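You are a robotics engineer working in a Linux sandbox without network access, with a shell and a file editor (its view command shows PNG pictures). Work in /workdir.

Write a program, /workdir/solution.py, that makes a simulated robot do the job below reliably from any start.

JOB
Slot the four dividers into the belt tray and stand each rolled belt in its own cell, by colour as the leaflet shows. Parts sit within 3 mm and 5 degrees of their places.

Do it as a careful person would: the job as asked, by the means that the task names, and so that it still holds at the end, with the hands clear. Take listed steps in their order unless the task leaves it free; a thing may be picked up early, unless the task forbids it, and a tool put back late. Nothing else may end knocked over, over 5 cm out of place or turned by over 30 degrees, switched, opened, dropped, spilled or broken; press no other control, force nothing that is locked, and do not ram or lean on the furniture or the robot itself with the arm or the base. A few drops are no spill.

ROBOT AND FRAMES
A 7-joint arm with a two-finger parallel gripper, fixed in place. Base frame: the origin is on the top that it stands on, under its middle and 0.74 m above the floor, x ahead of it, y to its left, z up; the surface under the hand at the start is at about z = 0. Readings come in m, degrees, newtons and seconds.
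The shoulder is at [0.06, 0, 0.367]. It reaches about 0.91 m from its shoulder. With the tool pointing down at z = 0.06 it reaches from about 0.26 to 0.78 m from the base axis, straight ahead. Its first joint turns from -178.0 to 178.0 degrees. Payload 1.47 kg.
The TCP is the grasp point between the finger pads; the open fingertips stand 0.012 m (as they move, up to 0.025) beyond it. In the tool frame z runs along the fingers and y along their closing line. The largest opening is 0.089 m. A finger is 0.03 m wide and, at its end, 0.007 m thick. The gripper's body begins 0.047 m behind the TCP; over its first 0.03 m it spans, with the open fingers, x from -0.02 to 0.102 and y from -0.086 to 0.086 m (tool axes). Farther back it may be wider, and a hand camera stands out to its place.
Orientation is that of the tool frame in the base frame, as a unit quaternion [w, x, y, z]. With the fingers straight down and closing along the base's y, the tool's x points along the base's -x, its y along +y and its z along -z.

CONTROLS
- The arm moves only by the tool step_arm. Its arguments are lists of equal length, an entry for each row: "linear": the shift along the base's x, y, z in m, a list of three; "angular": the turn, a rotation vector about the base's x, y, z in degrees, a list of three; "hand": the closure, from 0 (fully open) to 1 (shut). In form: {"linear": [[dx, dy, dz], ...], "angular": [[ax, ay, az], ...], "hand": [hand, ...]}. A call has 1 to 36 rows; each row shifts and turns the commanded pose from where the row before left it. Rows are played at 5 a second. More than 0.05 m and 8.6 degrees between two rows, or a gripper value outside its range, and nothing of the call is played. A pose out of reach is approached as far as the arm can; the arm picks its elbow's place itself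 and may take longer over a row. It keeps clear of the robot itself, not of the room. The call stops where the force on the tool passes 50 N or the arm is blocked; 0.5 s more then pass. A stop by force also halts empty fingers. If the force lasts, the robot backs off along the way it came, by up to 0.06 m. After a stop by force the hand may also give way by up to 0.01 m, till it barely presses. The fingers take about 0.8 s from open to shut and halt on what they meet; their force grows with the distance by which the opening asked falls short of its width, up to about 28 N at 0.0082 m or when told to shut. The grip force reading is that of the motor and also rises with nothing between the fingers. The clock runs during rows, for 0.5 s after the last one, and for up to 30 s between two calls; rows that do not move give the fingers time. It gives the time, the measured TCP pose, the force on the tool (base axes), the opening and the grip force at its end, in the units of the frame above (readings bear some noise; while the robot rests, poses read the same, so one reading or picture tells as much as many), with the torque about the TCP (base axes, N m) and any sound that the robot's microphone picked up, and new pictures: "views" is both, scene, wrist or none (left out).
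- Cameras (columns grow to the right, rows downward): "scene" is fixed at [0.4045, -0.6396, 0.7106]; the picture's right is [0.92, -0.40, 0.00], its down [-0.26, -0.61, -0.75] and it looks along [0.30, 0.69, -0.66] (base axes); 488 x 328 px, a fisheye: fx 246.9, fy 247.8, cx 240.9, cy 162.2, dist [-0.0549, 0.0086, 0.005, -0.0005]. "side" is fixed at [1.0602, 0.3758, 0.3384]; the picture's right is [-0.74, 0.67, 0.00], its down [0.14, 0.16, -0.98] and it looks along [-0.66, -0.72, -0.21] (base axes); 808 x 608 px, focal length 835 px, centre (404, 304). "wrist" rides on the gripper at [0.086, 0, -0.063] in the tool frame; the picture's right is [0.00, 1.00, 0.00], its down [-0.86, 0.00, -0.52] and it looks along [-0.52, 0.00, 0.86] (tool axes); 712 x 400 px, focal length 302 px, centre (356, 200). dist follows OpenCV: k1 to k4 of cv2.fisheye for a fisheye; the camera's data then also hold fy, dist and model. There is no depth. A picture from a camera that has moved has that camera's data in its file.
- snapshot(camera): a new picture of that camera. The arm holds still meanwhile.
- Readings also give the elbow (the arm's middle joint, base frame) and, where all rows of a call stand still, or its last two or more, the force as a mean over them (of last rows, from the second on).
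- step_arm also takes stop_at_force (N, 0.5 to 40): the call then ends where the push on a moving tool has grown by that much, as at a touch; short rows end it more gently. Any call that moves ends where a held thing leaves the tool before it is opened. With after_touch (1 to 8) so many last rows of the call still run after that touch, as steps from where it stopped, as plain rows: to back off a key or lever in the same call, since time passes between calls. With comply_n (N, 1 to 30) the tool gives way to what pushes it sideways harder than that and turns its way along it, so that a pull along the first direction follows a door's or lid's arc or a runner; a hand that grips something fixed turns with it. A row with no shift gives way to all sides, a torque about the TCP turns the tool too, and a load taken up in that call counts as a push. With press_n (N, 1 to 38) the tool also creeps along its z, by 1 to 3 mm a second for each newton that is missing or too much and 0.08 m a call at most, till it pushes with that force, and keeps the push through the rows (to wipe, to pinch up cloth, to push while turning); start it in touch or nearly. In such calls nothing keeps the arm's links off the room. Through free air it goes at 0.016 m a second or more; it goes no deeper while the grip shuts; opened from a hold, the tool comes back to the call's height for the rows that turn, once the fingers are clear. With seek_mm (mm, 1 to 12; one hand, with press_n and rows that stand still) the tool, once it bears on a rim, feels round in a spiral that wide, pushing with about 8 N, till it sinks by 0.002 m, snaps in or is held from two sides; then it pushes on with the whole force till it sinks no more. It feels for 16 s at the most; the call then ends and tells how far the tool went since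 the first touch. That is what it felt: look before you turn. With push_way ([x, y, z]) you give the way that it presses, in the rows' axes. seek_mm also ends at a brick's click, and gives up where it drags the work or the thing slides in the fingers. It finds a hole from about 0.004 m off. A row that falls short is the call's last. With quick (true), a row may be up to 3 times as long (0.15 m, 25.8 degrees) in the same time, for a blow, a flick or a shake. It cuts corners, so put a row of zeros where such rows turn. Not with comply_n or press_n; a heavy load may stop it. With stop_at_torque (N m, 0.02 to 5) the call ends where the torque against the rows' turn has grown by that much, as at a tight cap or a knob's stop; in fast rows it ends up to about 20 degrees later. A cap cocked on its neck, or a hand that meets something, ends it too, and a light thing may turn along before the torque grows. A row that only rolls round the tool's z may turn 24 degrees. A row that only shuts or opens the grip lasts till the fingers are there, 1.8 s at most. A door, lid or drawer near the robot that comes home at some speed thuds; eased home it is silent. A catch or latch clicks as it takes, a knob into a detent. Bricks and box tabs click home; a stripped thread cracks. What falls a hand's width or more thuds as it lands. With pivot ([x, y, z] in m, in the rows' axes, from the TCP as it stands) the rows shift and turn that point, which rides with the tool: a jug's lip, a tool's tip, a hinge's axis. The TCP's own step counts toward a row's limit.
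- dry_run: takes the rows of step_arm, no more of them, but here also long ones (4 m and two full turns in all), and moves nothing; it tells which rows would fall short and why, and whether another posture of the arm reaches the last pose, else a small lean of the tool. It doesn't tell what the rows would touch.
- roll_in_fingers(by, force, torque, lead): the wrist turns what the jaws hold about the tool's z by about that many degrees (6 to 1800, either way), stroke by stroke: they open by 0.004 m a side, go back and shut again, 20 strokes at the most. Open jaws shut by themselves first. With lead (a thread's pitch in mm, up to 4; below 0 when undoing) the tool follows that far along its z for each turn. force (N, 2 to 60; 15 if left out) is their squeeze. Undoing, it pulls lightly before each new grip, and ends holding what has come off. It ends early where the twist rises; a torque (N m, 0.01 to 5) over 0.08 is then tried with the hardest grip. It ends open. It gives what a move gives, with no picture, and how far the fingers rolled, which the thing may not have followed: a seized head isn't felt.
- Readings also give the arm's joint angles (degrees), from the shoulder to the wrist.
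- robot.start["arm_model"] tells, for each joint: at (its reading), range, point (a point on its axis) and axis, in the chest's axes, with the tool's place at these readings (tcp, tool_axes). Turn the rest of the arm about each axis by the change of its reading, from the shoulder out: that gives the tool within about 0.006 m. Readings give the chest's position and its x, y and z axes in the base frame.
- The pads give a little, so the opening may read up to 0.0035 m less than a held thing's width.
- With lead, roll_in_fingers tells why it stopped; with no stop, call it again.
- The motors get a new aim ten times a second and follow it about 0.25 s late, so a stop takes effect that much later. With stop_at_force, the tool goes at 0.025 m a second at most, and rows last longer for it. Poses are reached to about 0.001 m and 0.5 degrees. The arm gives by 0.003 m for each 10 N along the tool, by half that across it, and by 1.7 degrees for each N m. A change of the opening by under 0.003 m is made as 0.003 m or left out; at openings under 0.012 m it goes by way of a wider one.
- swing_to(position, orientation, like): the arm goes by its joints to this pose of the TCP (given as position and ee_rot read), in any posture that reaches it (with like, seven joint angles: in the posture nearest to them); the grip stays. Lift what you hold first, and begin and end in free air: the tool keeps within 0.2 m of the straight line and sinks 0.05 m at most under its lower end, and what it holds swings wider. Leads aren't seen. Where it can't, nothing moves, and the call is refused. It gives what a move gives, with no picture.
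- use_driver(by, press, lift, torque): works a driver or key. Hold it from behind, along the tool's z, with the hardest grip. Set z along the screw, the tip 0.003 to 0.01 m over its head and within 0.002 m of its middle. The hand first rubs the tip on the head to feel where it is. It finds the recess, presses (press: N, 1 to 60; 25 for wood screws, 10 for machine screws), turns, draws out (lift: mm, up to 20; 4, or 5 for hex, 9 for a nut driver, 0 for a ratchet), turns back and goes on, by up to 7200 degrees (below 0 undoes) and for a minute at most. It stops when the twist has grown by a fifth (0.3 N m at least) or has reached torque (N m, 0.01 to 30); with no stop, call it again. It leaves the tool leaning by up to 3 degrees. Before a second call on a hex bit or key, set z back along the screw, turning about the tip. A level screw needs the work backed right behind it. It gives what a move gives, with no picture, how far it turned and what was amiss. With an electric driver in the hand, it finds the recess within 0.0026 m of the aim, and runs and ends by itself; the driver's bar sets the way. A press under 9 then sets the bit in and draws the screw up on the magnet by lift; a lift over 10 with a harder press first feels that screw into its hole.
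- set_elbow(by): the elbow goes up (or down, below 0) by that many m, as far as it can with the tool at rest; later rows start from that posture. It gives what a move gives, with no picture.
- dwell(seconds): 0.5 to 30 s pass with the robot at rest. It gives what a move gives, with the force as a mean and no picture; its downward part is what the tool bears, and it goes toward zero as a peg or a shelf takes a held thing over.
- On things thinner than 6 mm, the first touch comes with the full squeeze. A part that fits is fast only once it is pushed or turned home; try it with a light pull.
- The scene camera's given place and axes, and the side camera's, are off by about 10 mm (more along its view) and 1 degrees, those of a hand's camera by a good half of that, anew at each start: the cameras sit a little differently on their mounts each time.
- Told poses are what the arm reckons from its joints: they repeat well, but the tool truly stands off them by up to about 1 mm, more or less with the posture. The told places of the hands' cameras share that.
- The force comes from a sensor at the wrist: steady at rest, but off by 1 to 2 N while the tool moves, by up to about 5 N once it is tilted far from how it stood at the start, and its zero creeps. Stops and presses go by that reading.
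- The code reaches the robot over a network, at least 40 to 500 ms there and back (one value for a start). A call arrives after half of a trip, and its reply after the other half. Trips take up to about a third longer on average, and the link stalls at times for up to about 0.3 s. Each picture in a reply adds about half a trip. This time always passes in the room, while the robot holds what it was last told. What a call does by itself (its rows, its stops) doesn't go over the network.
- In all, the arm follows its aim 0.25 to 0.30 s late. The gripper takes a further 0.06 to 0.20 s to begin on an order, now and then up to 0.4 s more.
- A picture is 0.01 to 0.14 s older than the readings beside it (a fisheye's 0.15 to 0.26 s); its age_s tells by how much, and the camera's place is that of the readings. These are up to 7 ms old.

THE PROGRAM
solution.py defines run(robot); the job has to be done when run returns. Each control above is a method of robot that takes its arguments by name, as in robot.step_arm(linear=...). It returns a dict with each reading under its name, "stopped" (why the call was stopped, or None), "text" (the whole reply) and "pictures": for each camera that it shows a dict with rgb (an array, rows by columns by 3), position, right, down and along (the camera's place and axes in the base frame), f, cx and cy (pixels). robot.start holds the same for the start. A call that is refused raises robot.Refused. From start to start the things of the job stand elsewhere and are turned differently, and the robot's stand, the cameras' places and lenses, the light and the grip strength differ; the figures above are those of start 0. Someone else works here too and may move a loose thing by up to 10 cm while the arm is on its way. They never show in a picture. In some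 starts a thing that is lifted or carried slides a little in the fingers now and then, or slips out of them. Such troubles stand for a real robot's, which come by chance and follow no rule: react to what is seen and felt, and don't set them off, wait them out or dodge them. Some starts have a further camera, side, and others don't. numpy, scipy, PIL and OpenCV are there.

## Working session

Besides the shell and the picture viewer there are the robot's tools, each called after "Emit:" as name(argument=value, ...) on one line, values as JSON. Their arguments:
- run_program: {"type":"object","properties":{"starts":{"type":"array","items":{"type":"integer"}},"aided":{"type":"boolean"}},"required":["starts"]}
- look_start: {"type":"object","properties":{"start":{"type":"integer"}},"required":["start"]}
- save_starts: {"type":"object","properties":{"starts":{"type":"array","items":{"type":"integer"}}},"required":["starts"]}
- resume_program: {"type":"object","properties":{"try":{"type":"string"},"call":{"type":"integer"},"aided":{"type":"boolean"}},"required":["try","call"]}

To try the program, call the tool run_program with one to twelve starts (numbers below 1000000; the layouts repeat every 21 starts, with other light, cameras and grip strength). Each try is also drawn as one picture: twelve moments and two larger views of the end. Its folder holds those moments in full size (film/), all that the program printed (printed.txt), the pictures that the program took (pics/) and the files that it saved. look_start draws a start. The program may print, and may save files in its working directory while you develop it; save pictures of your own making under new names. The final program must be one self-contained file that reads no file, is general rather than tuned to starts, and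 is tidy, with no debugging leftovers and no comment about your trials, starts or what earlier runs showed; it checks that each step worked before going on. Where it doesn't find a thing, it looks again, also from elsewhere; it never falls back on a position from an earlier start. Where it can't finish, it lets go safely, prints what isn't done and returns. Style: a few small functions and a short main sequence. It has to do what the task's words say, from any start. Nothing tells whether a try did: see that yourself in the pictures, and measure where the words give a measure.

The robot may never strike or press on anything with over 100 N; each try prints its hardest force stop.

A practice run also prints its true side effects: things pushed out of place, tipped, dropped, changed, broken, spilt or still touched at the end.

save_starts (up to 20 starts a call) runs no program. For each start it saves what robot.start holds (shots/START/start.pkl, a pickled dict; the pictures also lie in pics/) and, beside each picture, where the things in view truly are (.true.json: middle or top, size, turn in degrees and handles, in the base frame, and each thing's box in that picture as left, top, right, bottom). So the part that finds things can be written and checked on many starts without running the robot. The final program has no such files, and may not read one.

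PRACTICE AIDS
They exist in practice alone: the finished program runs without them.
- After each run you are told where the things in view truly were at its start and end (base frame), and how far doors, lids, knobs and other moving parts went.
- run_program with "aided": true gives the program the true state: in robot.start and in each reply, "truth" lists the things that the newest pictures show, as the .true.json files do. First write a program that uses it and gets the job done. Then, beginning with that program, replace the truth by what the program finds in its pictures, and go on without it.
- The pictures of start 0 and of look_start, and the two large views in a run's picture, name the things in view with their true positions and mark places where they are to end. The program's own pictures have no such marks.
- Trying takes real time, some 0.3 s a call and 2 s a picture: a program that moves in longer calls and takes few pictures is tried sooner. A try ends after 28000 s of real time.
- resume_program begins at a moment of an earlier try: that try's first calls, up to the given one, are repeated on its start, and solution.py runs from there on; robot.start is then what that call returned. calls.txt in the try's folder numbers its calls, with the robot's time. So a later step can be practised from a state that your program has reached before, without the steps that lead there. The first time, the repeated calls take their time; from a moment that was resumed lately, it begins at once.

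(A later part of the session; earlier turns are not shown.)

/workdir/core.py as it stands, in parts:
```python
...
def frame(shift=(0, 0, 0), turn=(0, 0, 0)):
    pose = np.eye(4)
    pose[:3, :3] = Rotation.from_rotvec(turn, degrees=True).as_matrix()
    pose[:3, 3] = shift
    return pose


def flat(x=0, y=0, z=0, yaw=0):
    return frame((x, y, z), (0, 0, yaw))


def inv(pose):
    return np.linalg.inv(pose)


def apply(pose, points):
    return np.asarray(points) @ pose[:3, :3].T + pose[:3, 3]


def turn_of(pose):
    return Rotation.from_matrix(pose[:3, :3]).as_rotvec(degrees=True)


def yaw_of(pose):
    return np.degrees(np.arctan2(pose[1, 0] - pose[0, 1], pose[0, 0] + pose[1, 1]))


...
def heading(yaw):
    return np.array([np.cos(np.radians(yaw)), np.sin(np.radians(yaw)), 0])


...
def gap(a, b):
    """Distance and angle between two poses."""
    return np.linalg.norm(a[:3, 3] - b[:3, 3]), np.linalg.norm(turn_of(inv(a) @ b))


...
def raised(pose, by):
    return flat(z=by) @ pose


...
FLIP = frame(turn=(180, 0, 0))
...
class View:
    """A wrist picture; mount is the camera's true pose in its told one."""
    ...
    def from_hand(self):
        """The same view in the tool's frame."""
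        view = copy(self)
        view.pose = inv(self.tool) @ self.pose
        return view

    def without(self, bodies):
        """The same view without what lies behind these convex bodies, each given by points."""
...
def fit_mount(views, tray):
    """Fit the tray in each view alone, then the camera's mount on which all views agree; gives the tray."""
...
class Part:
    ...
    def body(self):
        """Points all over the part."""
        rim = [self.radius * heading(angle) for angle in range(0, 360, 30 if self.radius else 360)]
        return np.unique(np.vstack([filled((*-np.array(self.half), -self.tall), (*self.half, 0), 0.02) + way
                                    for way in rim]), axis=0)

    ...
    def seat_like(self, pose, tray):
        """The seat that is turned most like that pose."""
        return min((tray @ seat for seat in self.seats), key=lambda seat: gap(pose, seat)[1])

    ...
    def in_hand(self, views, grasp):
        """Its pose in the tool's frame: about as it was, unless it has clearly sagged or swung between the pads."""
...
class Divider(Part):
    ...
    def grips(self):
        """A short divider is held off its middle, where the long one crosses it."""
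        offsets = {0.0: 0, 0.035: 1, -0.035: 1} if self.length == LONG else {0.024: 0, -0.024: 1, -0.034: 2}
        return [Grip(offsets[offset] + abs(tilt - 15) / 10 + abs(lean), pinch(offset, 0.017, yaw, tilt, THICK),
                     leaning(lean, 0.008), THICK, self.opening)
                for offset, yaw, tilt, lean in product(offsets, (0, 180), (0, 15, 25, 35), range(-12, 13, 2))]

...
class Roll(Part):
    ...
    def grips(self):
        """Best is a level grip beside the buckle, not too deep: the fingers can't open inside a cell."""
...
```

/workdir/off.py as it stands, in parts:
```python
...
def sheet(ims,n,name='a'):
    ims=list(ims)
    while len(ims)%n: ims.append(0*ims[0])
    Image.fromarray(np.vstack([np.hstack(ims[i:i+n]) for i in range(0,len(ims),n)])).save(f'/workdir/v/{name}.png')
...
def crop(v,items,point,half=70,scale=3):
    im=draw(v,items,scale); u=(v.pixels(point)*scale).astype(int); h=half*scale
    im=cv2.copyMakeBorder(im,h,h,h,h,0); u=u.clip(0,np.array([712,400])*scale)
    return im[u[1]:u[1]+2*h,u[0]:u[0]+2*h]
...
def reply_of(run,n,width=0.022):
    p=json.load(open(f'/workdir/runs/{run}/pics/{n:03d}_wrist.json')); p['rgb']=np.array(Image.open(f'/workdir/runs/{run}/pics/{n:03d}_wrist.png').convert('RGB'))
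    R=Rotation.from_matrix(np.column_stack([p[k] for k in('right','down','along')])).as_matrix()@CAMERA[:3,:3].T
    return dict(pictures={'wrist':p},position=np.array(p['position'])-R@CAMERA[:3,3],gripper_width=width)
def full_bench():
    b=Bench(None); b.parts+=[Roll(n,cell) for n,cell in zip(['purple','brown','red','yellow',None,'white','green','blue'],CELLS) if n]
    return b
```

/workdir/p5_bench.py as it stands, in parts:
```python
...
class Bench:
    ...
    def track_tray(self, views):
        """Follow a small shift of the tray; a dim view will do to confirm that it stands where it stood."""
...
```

View /workdir/v/s.png

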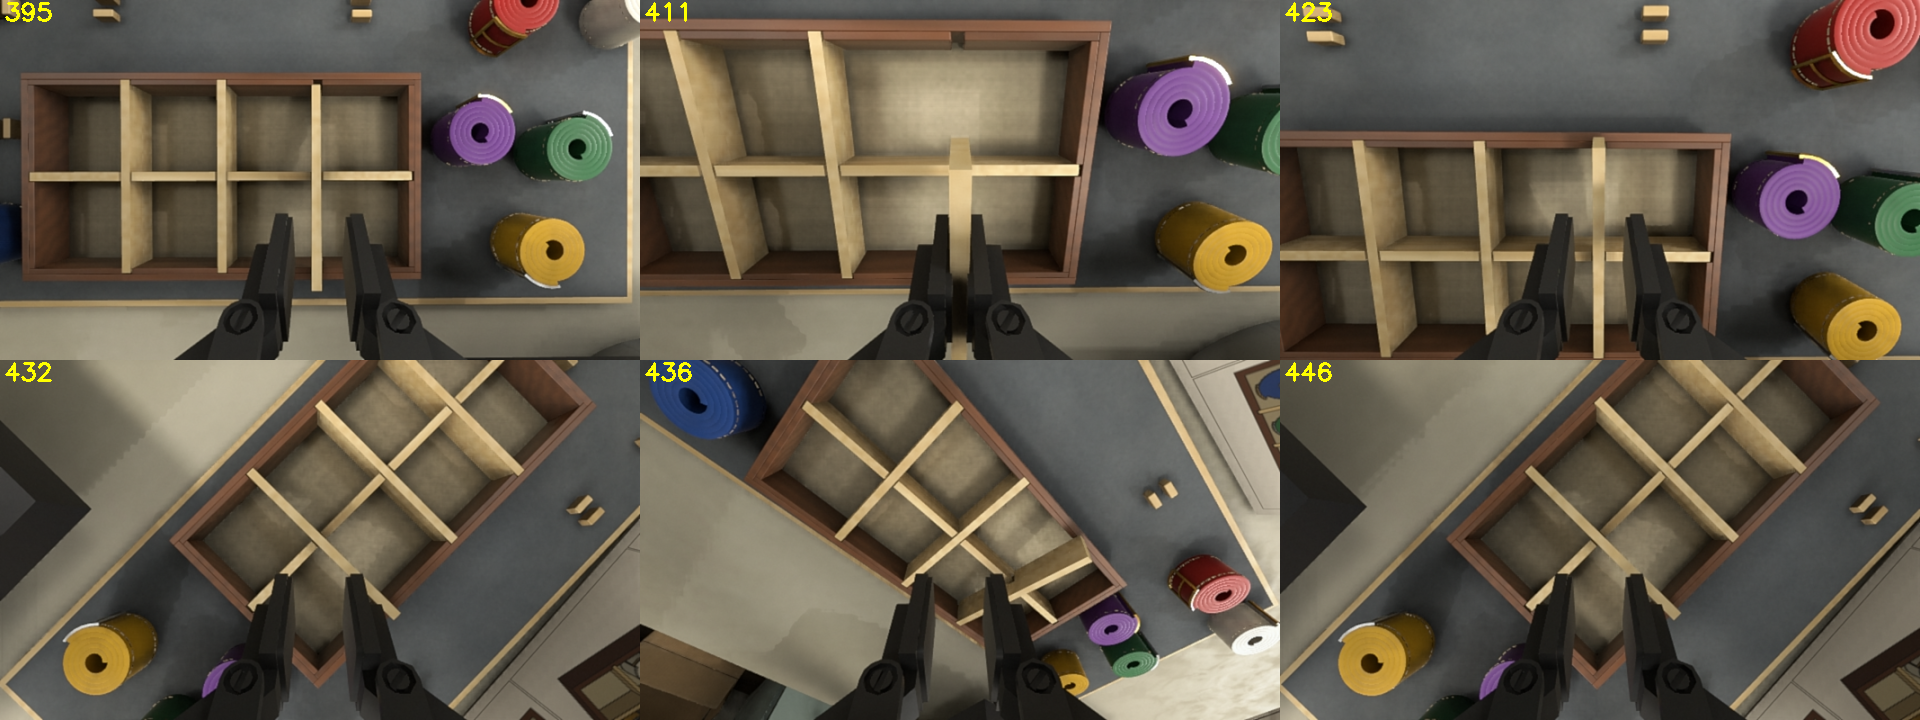

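```bash
cd /workdir && cat > t86.py <<'E'
from off import *
run='035_start689'
T=flat(.255,.37,0,-90)
views=[View(reply_of(run,n,0.0888),frame()) for n in (12,16,21,26)]
f=fit_mount(views,T); M=inv(views[0].told)@views[0].pose; print(f.quality,f.pose[:3,3]*1000,yaw_of(f.pose),M[:3,3]*1000,turn_of(M))
pickle.dump((f.pose,M),open('v/c689.pkl','wb'))
b=full_bench(); b.tray=f.pose; b.board=T@flat(y=.035)
V=lambda n:View(reply_of(run,n,0.005),M)
b.parts[0].pose=b.tray@b.parts[0].seats[0]
ims=[]
for k,hov,pairs in ((1,93,[(101,103)]),(2,125,[(133,135)]),(3,158,[(166,168),(177,179),(188,190),(200,202)]),(3,240,[(247,249),(256,258),(267,269),(276,278)]),(3,300,[(308,310),(319,321),(330,332),(340,342)])):
    p=b.parts[k]; v=V(pairs[0][1])
    g=min(p.grips(),key=lambda g:g.cost+abs(g.hand[0,3]-0.0)*0+ 100*gap(raised(p.seat_like(v.tool@inv(g.hand),b.tray)@g.hand,0.05),frame(0.02*heading(yaw_of(v.tool@FLIP)))@v.tool)[0]+gap(p.seat_like(v.tool@inv(g.hand),b.tray)@g.hand,v.tool)[1])
    grasp=g.hand; print('part',k,'grip',g.hand[:3,3]*1000,round(g.cost,1))
    for pr in pairs:
        vs=[V(n) for n in pr]; f=p.in_hand(vs,grasp); d=g.hand@f.pose; grasp=inv(f.pose)
        ok=b.track_tray([w.without([apply(w.tool@f.pose,p.body())]) for w in vs])
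        print(pr,'in hand',d[:3,3]*1000,turn_of(d),'q%.2f'%f.quality,'tray',ok,(inv(T)@b.tray)[:3,3]*1000,'%.2f'%yaw_of(inv(T)@b.tray))
        if pr in ((101,103),(133,135),(166,168),(177,179),(247,249),(308,310)):
            for w in vs: ims.append(crop(w,[(p.edges,w.tool@f.pose)],apply(w.tool@f.pose,(p.length/2*np.sign(apply(inv(f.pose),w.from_hand().pose[:3,3])[0])-0.003,0,-0.01)),30,5))
    p.pose=b.tray@p.seats[0] if k<3 else None
sheet(ims,6)
E
OMP_NUM_THREADS=1 python3 t86.py
```

```text
0.9069663197505052 [256.33 370.6    0.  ] -89.95711051115207 [-0.96  1.32 -0.85] [-0.1   0.6  -0.16]
part 1 grip [17.53  0.   11.03] 0.0
(101, 103) in hand [-0.16  0.04  0.  ] [-0.02  0.03 -0.11] q0.89 tray True [-0.7   1.68  0.02] 0.06
part 2 grip [-17.53  -0.    11.03] 0.0
(133, 135) in hand [0.07 0.02 0.01] [ 0.01  0.01 -0.01] q0.89 tray True [-0.72  1.52 -0.04] 0.04
part 3 grip [17.53  0.   11.03] 0.0
(166, 168) in hand [ 0.55 -0.06  5.69] [-0.    7.72 -0.  ] q0.97 tray True [-0.92  1.69  0.35] 0.05
(177, 179) in hand [-0.63 -0.03  5.88] [-0.    7.71  0.01] q0.84 tray True [-0.98  1.49  0.45] 0.06
(188, 190) in hand [-0.64 -0.03  5.9 ] [-0.    7.7   0.01] q0.87 tray True [-1.1   1.67  0.52] 0.03
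(200, 202) in hand [-1.01 -0.02  5.98] [0.   7.69 0.03] q0.82 tray True [-1.05  1.73  0.25] 0.02
part 3 grip [-17.53  -0.    11.03] 0.0
(247, 249) in hand [ 0.7  -0.02  5.91] [-0.   -8.55  0.02] q0.86 tray True [-1.14  1.93  0.46] 0.05
(256, 258) in hand [ 0.69 -0.02  5.93] [-0.   -8.54  0.02] q0.88 tray True [-1.06  1.85  0.32] 0.06
(267, 269) in hand [ 0.42 -0.02  5.91] [-0.   -8.53  0.01] q0.87 tray True [-1.06  1.72  0.47] 0.05
(276, 278) in hand [ 0.42 -0.02  5.93] [-0.   -8.52  0.01] q0.94 tray True [-1.17  1.69  0.42] 0.06
part 3 grip [17.53  0.   11.03] 0.0
(308, 310) in hand [ 0.04 -0.04  4.9 ] [-0.    7.88 -0.02] q0.97 tray True [-1.14  1.74  0.28] 0.03
(319, 321) in hand [-1.07 -0.04  5.08] [-0.    7.86 -0.01] q0.82 tray True [-1.15  1.65  0.32] 0.01
(330, 332) in hand [-1.09 -0.05  5.1 ] [-0.    7.85 -0.01] q0.83 tray True [-1.08  1.82  0.38] 0.05
(340, 342) in hand [-1.41 -0.06  5.17] [-0.    7.84 -0.01] q0.80 tray True [-1.21  1.72  0.55] 0.01
```

View /workdir/v/a.png

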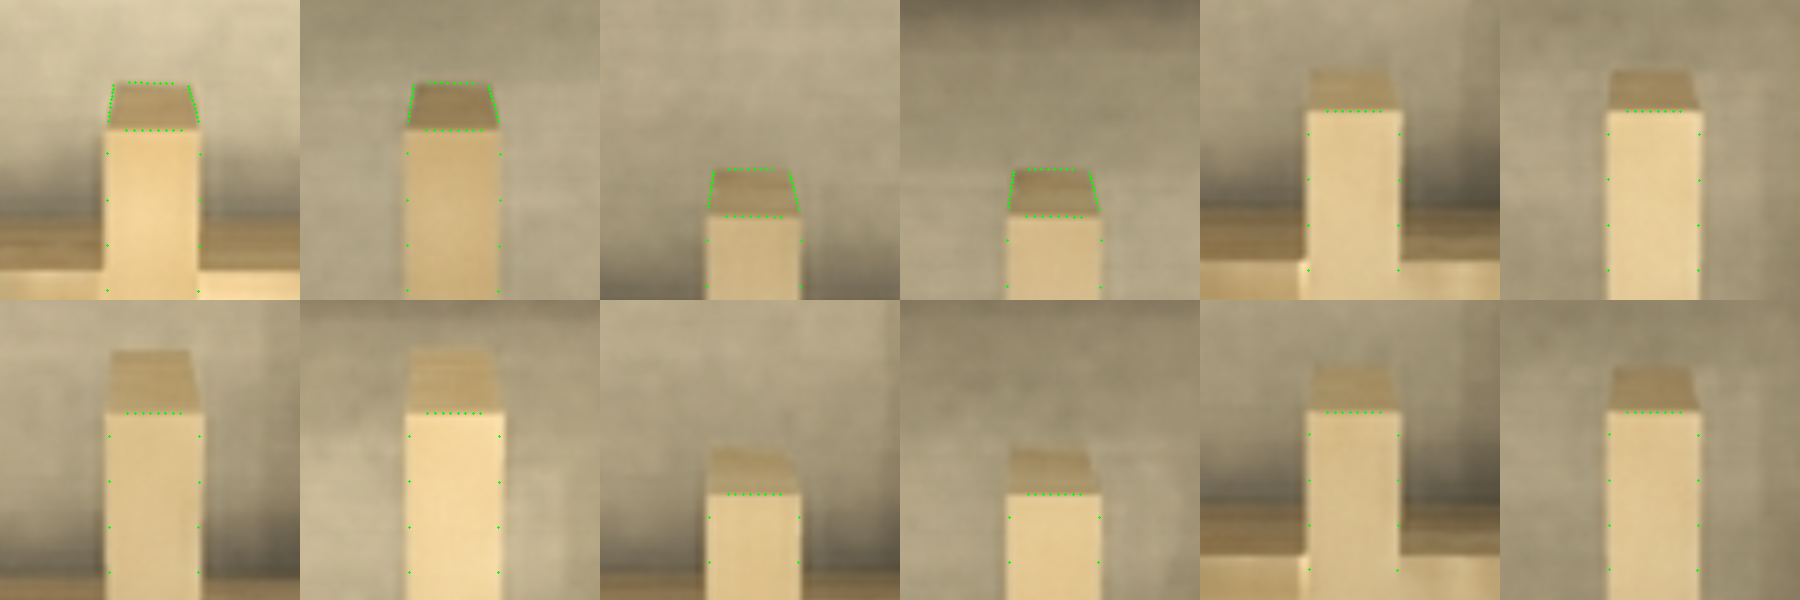

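```bash
cd /workdir && ls && wc -l p*.py core.py && cmp core.py solution.py
```

```text
__pycache__
build.sh
cal0.py
cases
conv18.py
core.py
core_012.py
core_013.py
core_016.py
core_023.py
core_026.py
core_027.py
core_028.py
core_029.py
core_034.py
dev.py
dev_solution.py
devrun.py
ed.py
exp_drop.py
exp_feet.py
exp_rec.py
exp_rec2.py
exp_resume.py
exp_white.py
exp_yellow.py
extra.txt
found.pkl
geo.py
hooks.py
judge.py
judge2.py
judge3.py
judge4.py
judge5.py
judge6.py
mkcal.py
mkcases.py
mkset.py
mounts.pkl
o0.txt
o1.txt
off.py
old
over2.pkl
p1_geom.py
p2_vision.py
p3_arm.py
p4_old.py
p4_parts.py
p5_bench.py
p5_old.py
p6_job.py
p6_old.py
pics
rec.py
rect0.py
rect1.py
rect2.py
rect3.py
runs
sheet.py
shots
slides.py
solution.py
start0
summary.txt
t1.py
t10.py
t11.py
t12.py
t13.py
t14.py
t15.py
t16.py
t17.py
t18.py
t19.py
t2.py
t20.py
t21.py
t22.py
t23.py
t24.py
t25.py
t26.py
t27.py
t28.py
t29.py
t3.py
t30.py
t31.py
t32.py
t33.py
t34.py
t35.py
t36.py
t37.py
t38.py
t39.py
t4.py
t40.py
t41.py
t42.py
t43.py
t44.py
t45.py
t46.py
t47.py
t48.py
t49.py
t5.py
t50.py
t51.py
t52.py
t53.py
t54.py
t6.py
t60.py
t61.py
t62.py
t63.py
t64.py
t65.py
t66.py
t67.py
t68.py
t69.py
t7.py
t70.py
t71.py
t72.py
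t73.py
t74.py
t75.py
t8.py
t80.py
t81.py
t82.py
t83.py
t84.py
t85.py
t86.py
t9.py
tr.py
truth_util.py
v
x0.npy
   166 p1_geom.py
   483 p2_vision.py
   131 p3_arm.py
   100 p4_old.py
   182 p4_parts.py
   348 p5_bench.py
   244 p5_old.py
   291 p6_job.py
   214 p6_old.py
  1603 core.py
  3762 total
```

```bash
cd /workdir && cat p4_parts.py
```

```text
# ---------------------------------------------------------------- the parts

# The hand's pose in the part's frame, a lean of the whole hand that lasts only until the part is lifted,
# the part's width between the pads, and the opening with which the hand comes and goes.
Grip = namedtuple("Grip", "cost hand lean width opening")
STANDING, LEANING = (2, 2, 0, 0, 0, 8), (3, 3, 4, 6, 6, 8)


def pinch(offset, depth, yaw, tilt, width):
    """The hand with its fingertips so far along a top face, reaching down to that depth."""
    middle = (offset, 0, 0.015 * abs(np.sin(np.radians(tilt))) - depth)
    return flat(yaw=yaw) @ hand_pose(middle, 0, tilt) @ frame(-Z * fingertip(width))


def leaning(angle, depth):
    return frame(-depth * Z, angle * X) @ frame(depth * Z)


class Part:
    """A loose part: seats are its right poses in the tray's frame, and pose is where it was last seen.

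    It is astray while it isn't known to stand upright on the mat, the table or the tray's floor.
    """
    pose, astray, tried, doubt, release_turn = None, False, (), 0.06, 0

    def body(self):
        """Points all over the part."""
        rim = [self.radius * heading(angle) for angle in range(0, 360, 30 if self.radius else 360)]
        return np.unique(np.vstack([filled((*-np.array(self.half), -self.tall), (*self.half, 0), 0.02) + way
                                    for way in rim]), axis=0)

    def blocks(self):
        if self.astray:
            return [Block(frame(point), (0, 0), 0.008) for point in apply(self.pose, self.body())]
        return [Block(self.pose, self.half, self.radius)]

    def middle(self, pose):
        return pose @ flat(z=-self.tall / 2)

    def misses(self):
        """How often the hand has come for it before where it is now."""
        return sum(astray == self.astray and gap(self.middle(pose), self.middle(self.pose))[0] < 0.025
                   for pose, astray in self.tried)

    def seat_like(self, pose, tray):
        """The seat that is turned most like that pose."""
        return min((tray @ seat for seat in self.seats), key=lambda seat: gap(pose, seat)[1])

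    def near(self, view, guess):
        """Its pose if it stands within some millimetres of the guess."""
        return fit([view], self.edges, guess, self.shift, (8, 5, 3, 2, 2))

    def anyhow(self, views, middles, blocks, white):
        """Its pose outside the blocks, whichever way it stands or lies, with its middle near one of these frames."""
        top = flat(z=self.tall / 2)
        core = apply(inv(top), 0.6 * apply(top, self.body()))

        def plausible(found):
            points = apply(found.pose, core)
            rgb = np.vstack([rgb[shown] for rgb, shown in (view.colours(view.pixels(points[None])) for view in views)])
            return (np.mean(distances(blocks, points + 0.001 * Z) <= 0) < 0.15
                    and coloured(rgb, self.colour, white).sum() > 0.55 * len(rgb))

        def ranked(starts, spread, reaches):
            fits = (fit(views, self.outline, start @ top, spread, reaches) for start in starts)
            return sorted(filter(plausible, fits), key=lambda found: -found.quality)

        guesses = self.by_colour(views, middles, white)
        middles = middles + [flat(*guess[:3, 3]) for guess in guesses[:1]]
        rough = ranked((middle @ stance for middle, stance in product(middles, self.stances)), self.sway, (12, 8, 5, 3))
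        guesses += [self.middle(found.pose) for found in rough[:3]]
        twins = (guess @ twin for guess, twin in product(guesses, self.twins))
        return best_of(ranked(twins, self.twin_sway, (5, 3, 2, 2)))

    def by_colour(self, views, middles, white):
        """Guesses at its middle's pose, if its colour sets it off from all else."""
        return []

    def in_hand(self, views, grasp):
        """Its pose in the tool's frame: about as it was, unless it has clearly sagged or swung between the pads."""
        views, pads = [view.from_hand() for view in views], frame(apply(grasp, 0.015 * Z))
        edges = self.edges(apply(grasp, views[0].pose[:3, 3]))
        steady = fit(views, lambda eye: edges, inv(grasp), self.give, (6, 4, 3, 3))
        starts = [inv(grasp) @ pads @ frame(-sag * Z, swing * grasp[:3, 1]) @ inv(pads)
                  for sag, swing in product((0, 0.004, 0.008), range(-8, 9, 4))]
        fits = [fit(views, lambda eye: edges, start, self.slide, (8, 5, 3, 3)) for start in starts]
        slid = best_of(found for found in fits if close(found.pose, inv(grasp), (0.02, 11)))
        return slid if slid.quality > steady.quality + self.doubt else steady


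class Divider(Part):
    colour, tall, radius, opening, drop, backs = "buff", TALL, 0, 0.022, 0, (0.045, 0.02)
    shift, give, slide = (4, 3, 0, 0, 0, 2), (1, 0.5, 0.3, 0.1, 0.2, 0.3), (0.7, 0.5, 3, 0.3, 3, 0.3)
    in_cell, tolerance = (0.5, 0.5, 2, 0.2, 1, 0.3), (0.003, 2)
    sway = twin_sway = (6, 6, 6, 15, 5, 5)
    stances = [frame(aside * Y, pitch * Y) @ frame(turn=roll * X)
               for aside, pitch, roll in product((0, -0.007, 0.007), (0, -14, 14), range(0, 180, 45))]
    twins = [frame(along * X, (roll + turn) * X) for turn in (0, 180)
             for along, roll in ((0, 0), (0, -13), (0, 13), (-0.005, 0), (0.005, 0), (-0.01, 0), (0.01, 0))]
    half_turns = [frame(turn=145 * X)]

    def __init__(self, name, length, x, yaw):
        self.name, self.length, self.half = name, length, (length / 2, THICK / 2)
        self.edges, self.outline = divider_edges(length), divider_outline(length)
        self.doubt = 0.06 if length == LONG else 0.16
        self.seats = [flat(x, 0, TRAY_TOP, yaw + turn) for turn in (0, 180)]
        self.seated_edges = [line(*apply(seat, [(end, THICK / 2, 0) for end in (-length / 2, length / 2)]),
                                  seat[:3, 1], WOOD, 0.004) for seat in self.seats]
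        # Flat on the tray's front wall with the top edge standing out, where a finger gets under it.
        self.ledges = [frame((share * (LONG - length), -TRAY_HALF[1] - 0.011, TRAY_TOP + THICK / 2), 90 * X)
                       @ flat(yaw=turn) for share in (0, -0.25, 0.25) for turn in (0, 180)]

    def sightings(self, view, white):
        return [found for width in (0.008, 0.022) for found in search_dividers(view, self.length, width, 3)]

    def grips(self):
        """A short divider is held off its middle, where the long one crosses it."""
        offsets = {0.0: 0, 0.035: 1, -0.035: 1} if self.length == LONG else {0.024: 0, -0.024: 1, -0.034: 2}
        return [Grip(offsets[offset] + abs(tilt - 15) / 10 + abs(lean), pinch(offset, 0.017, yaw, tilt, THICK),
                     leaning(lean, 0.008), THICK, self.opening)
                for offset, yaw, tilt, lean in product(offsets, (0, 180), (0, 15, 25, 35), range(-12, 13, 2))]

    def rescue_grips(self):
        """By the very rim of the faces, at the top or the bottom, or across the edges."""
        def grip(cost, side, offset, yaw, depth, tilt, lean, pivot, width, opening):
            return Grip(cost + abs(offset) / 0.02, side @ pinch(offset, depth, yaw, tilt, width),
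                        side @ leaning(lean, pivot) @ inv(side), width, opening)

        shares = np.array([0, 0.17, 0.33, 0.42, 0.485])
        ways = list(product(self.length * np.r_[shares, -shares[1:]], (0, 180)))
        rims, faces = (frame(), frame(-TALL * Z) @ FLIP), [leaning(side, TALL / 2) for side in (-90, 90)]
        pinches = [(0.0035, 0, 0), (0.0047, 0, 0), (0.012, 20, 0), *product((0.006, 0.009), (0,), (0, 12, -12)),
                   *product((0.009,), (0,), (24, -24))]
        return ([grip(13 + abs(abs(lean) - 18) / 10, rim, *way, 0.009, 0, lean, 0.02, THICK, self.opening)
                 for rim, way, lean in product(rims, ways, (0, 18, -18, 24, -24))]
                + [grip(15 - depth / 0.002 + tilt / 10 + abs(lean) / 4, face @ flat(z=(THICK - TALL) / 2), *way,
                        depth, tilt, lean, THICK / 2, TALL, TALL + 0.008)
                   for face, way, (depth, tilt, lean) in product(faces, ways, pinches)])


class Roll(Part):
    tall, half, radius, opening, drop, backs = ROLL_TALL, (0, 0), 0.027, 0.061, 0.009, (0,)
    shift, give, slide = (2, 2, 0.5, 0.5, 0.5, 0.3), (1.5, 1.5, 0.5, 0.5, 0.5, 1), (3, 3, 3, 4, 4, 3)
    in_cell, tolerance, release_turn = (2, 2, 2, 1, 1, 3), (0.002, 3.3), 2
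    sway, twin_sway = (6, 6, 6, 12, 12, 6), (2, 2, 2, 6, 6, 6)
    edges, outline, ledges = staticmethod(roll_edges), staticmethod(roll_outline), []
    stances = [frame(turn=lean * heading(yaw))
               for lean, yaws in ((0, [0]), (45, range(0, 360, 60)), (90, range(0, 180, 30))) for yaw in yaws]
    twins = [flat(yaw=yaw) @ end for yaw in range(0, 360, 15) for end in (frame(), FLIP)]
    half_turns = [frame(turn=90 * X) @ flat(yaw=spin) for spin in range(0, 360, 45)]

    def __init__(self, colour, cell):
        self.name, self.colour = f"{colour} belt", colour
        self.seats = [flat(*cell, TRAY_FLOOR + ROLL_TALL, -87 - BUCKLE_AT)]

    def sightings(self, view, white):
        return search_colour(view, self.colour, white)

    def by_colour(self, views, middles, white):
        return fit_patches(views, self.colour, white, middles, self.stances)[:2]

    def grips(self):
        """Best is a level grip beside the buckle, not too deep: the fingers can't open inside a cell."""
        pinches = [(0.004, 0), (0.0052, 0), *product((0.014,), range(-20, 30, 10)),
                   *product((0.024,), range(-20, 50, 10))]
        return [Grip(abs(np.sin(np.radians(yaw))) + abs(wrap(yaw)) / 600 + abs(tilt) / 20 + (tilt < 0) / 10
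                     + 100 * abs(depth - 0.014) + 2 * (depth < 0.006),
                     pinch(0, depth, BUCKLE_AT + yaw, tilt, ROLL_WIDE), frame(), ROLL_WIDE, self.opening)
                for yaw, (depth, tilt) in product(range(0, 360, 15), pinches)]

    def rescue_grips(self):
        """Round the roll's middle, from its side or from below, or by its two ends."""
        middle, tilts, yaws = -ROLL_TALL / 2 * Z, (50, 60, 68, 90, -90, -160, 160, 140), range(0, 360, 15)
        return ([Grip(8 - past / 0.003 + abs(np.sin(np.radians(yaw))) + abs(abs(tilt) - 65) / 60,
                      hand_pose(middle, BUCKLE_AT + yaw, tilt) @ frame((past - fingertip(ROLL_WIDE)) * Z),
                      frame(), ROLL_WIDE, self.opening)
                 for yaw, tilt, past in product(yaws, tilts, (0.007, 0.001, -0.006))]
                + [Grip(7 - past / 0.006, flat(*middle, yaw) @ frame(turn=90 * X) @ pinch(0, past, turn, 0, ROLL_TALL),
                        frame(), ROLL_TALL, ROLL_TALL + 0.014)
                   for yaw, turn, past in product(yaws, (0, 180), (0.004, -0.007, -0.013))])
```

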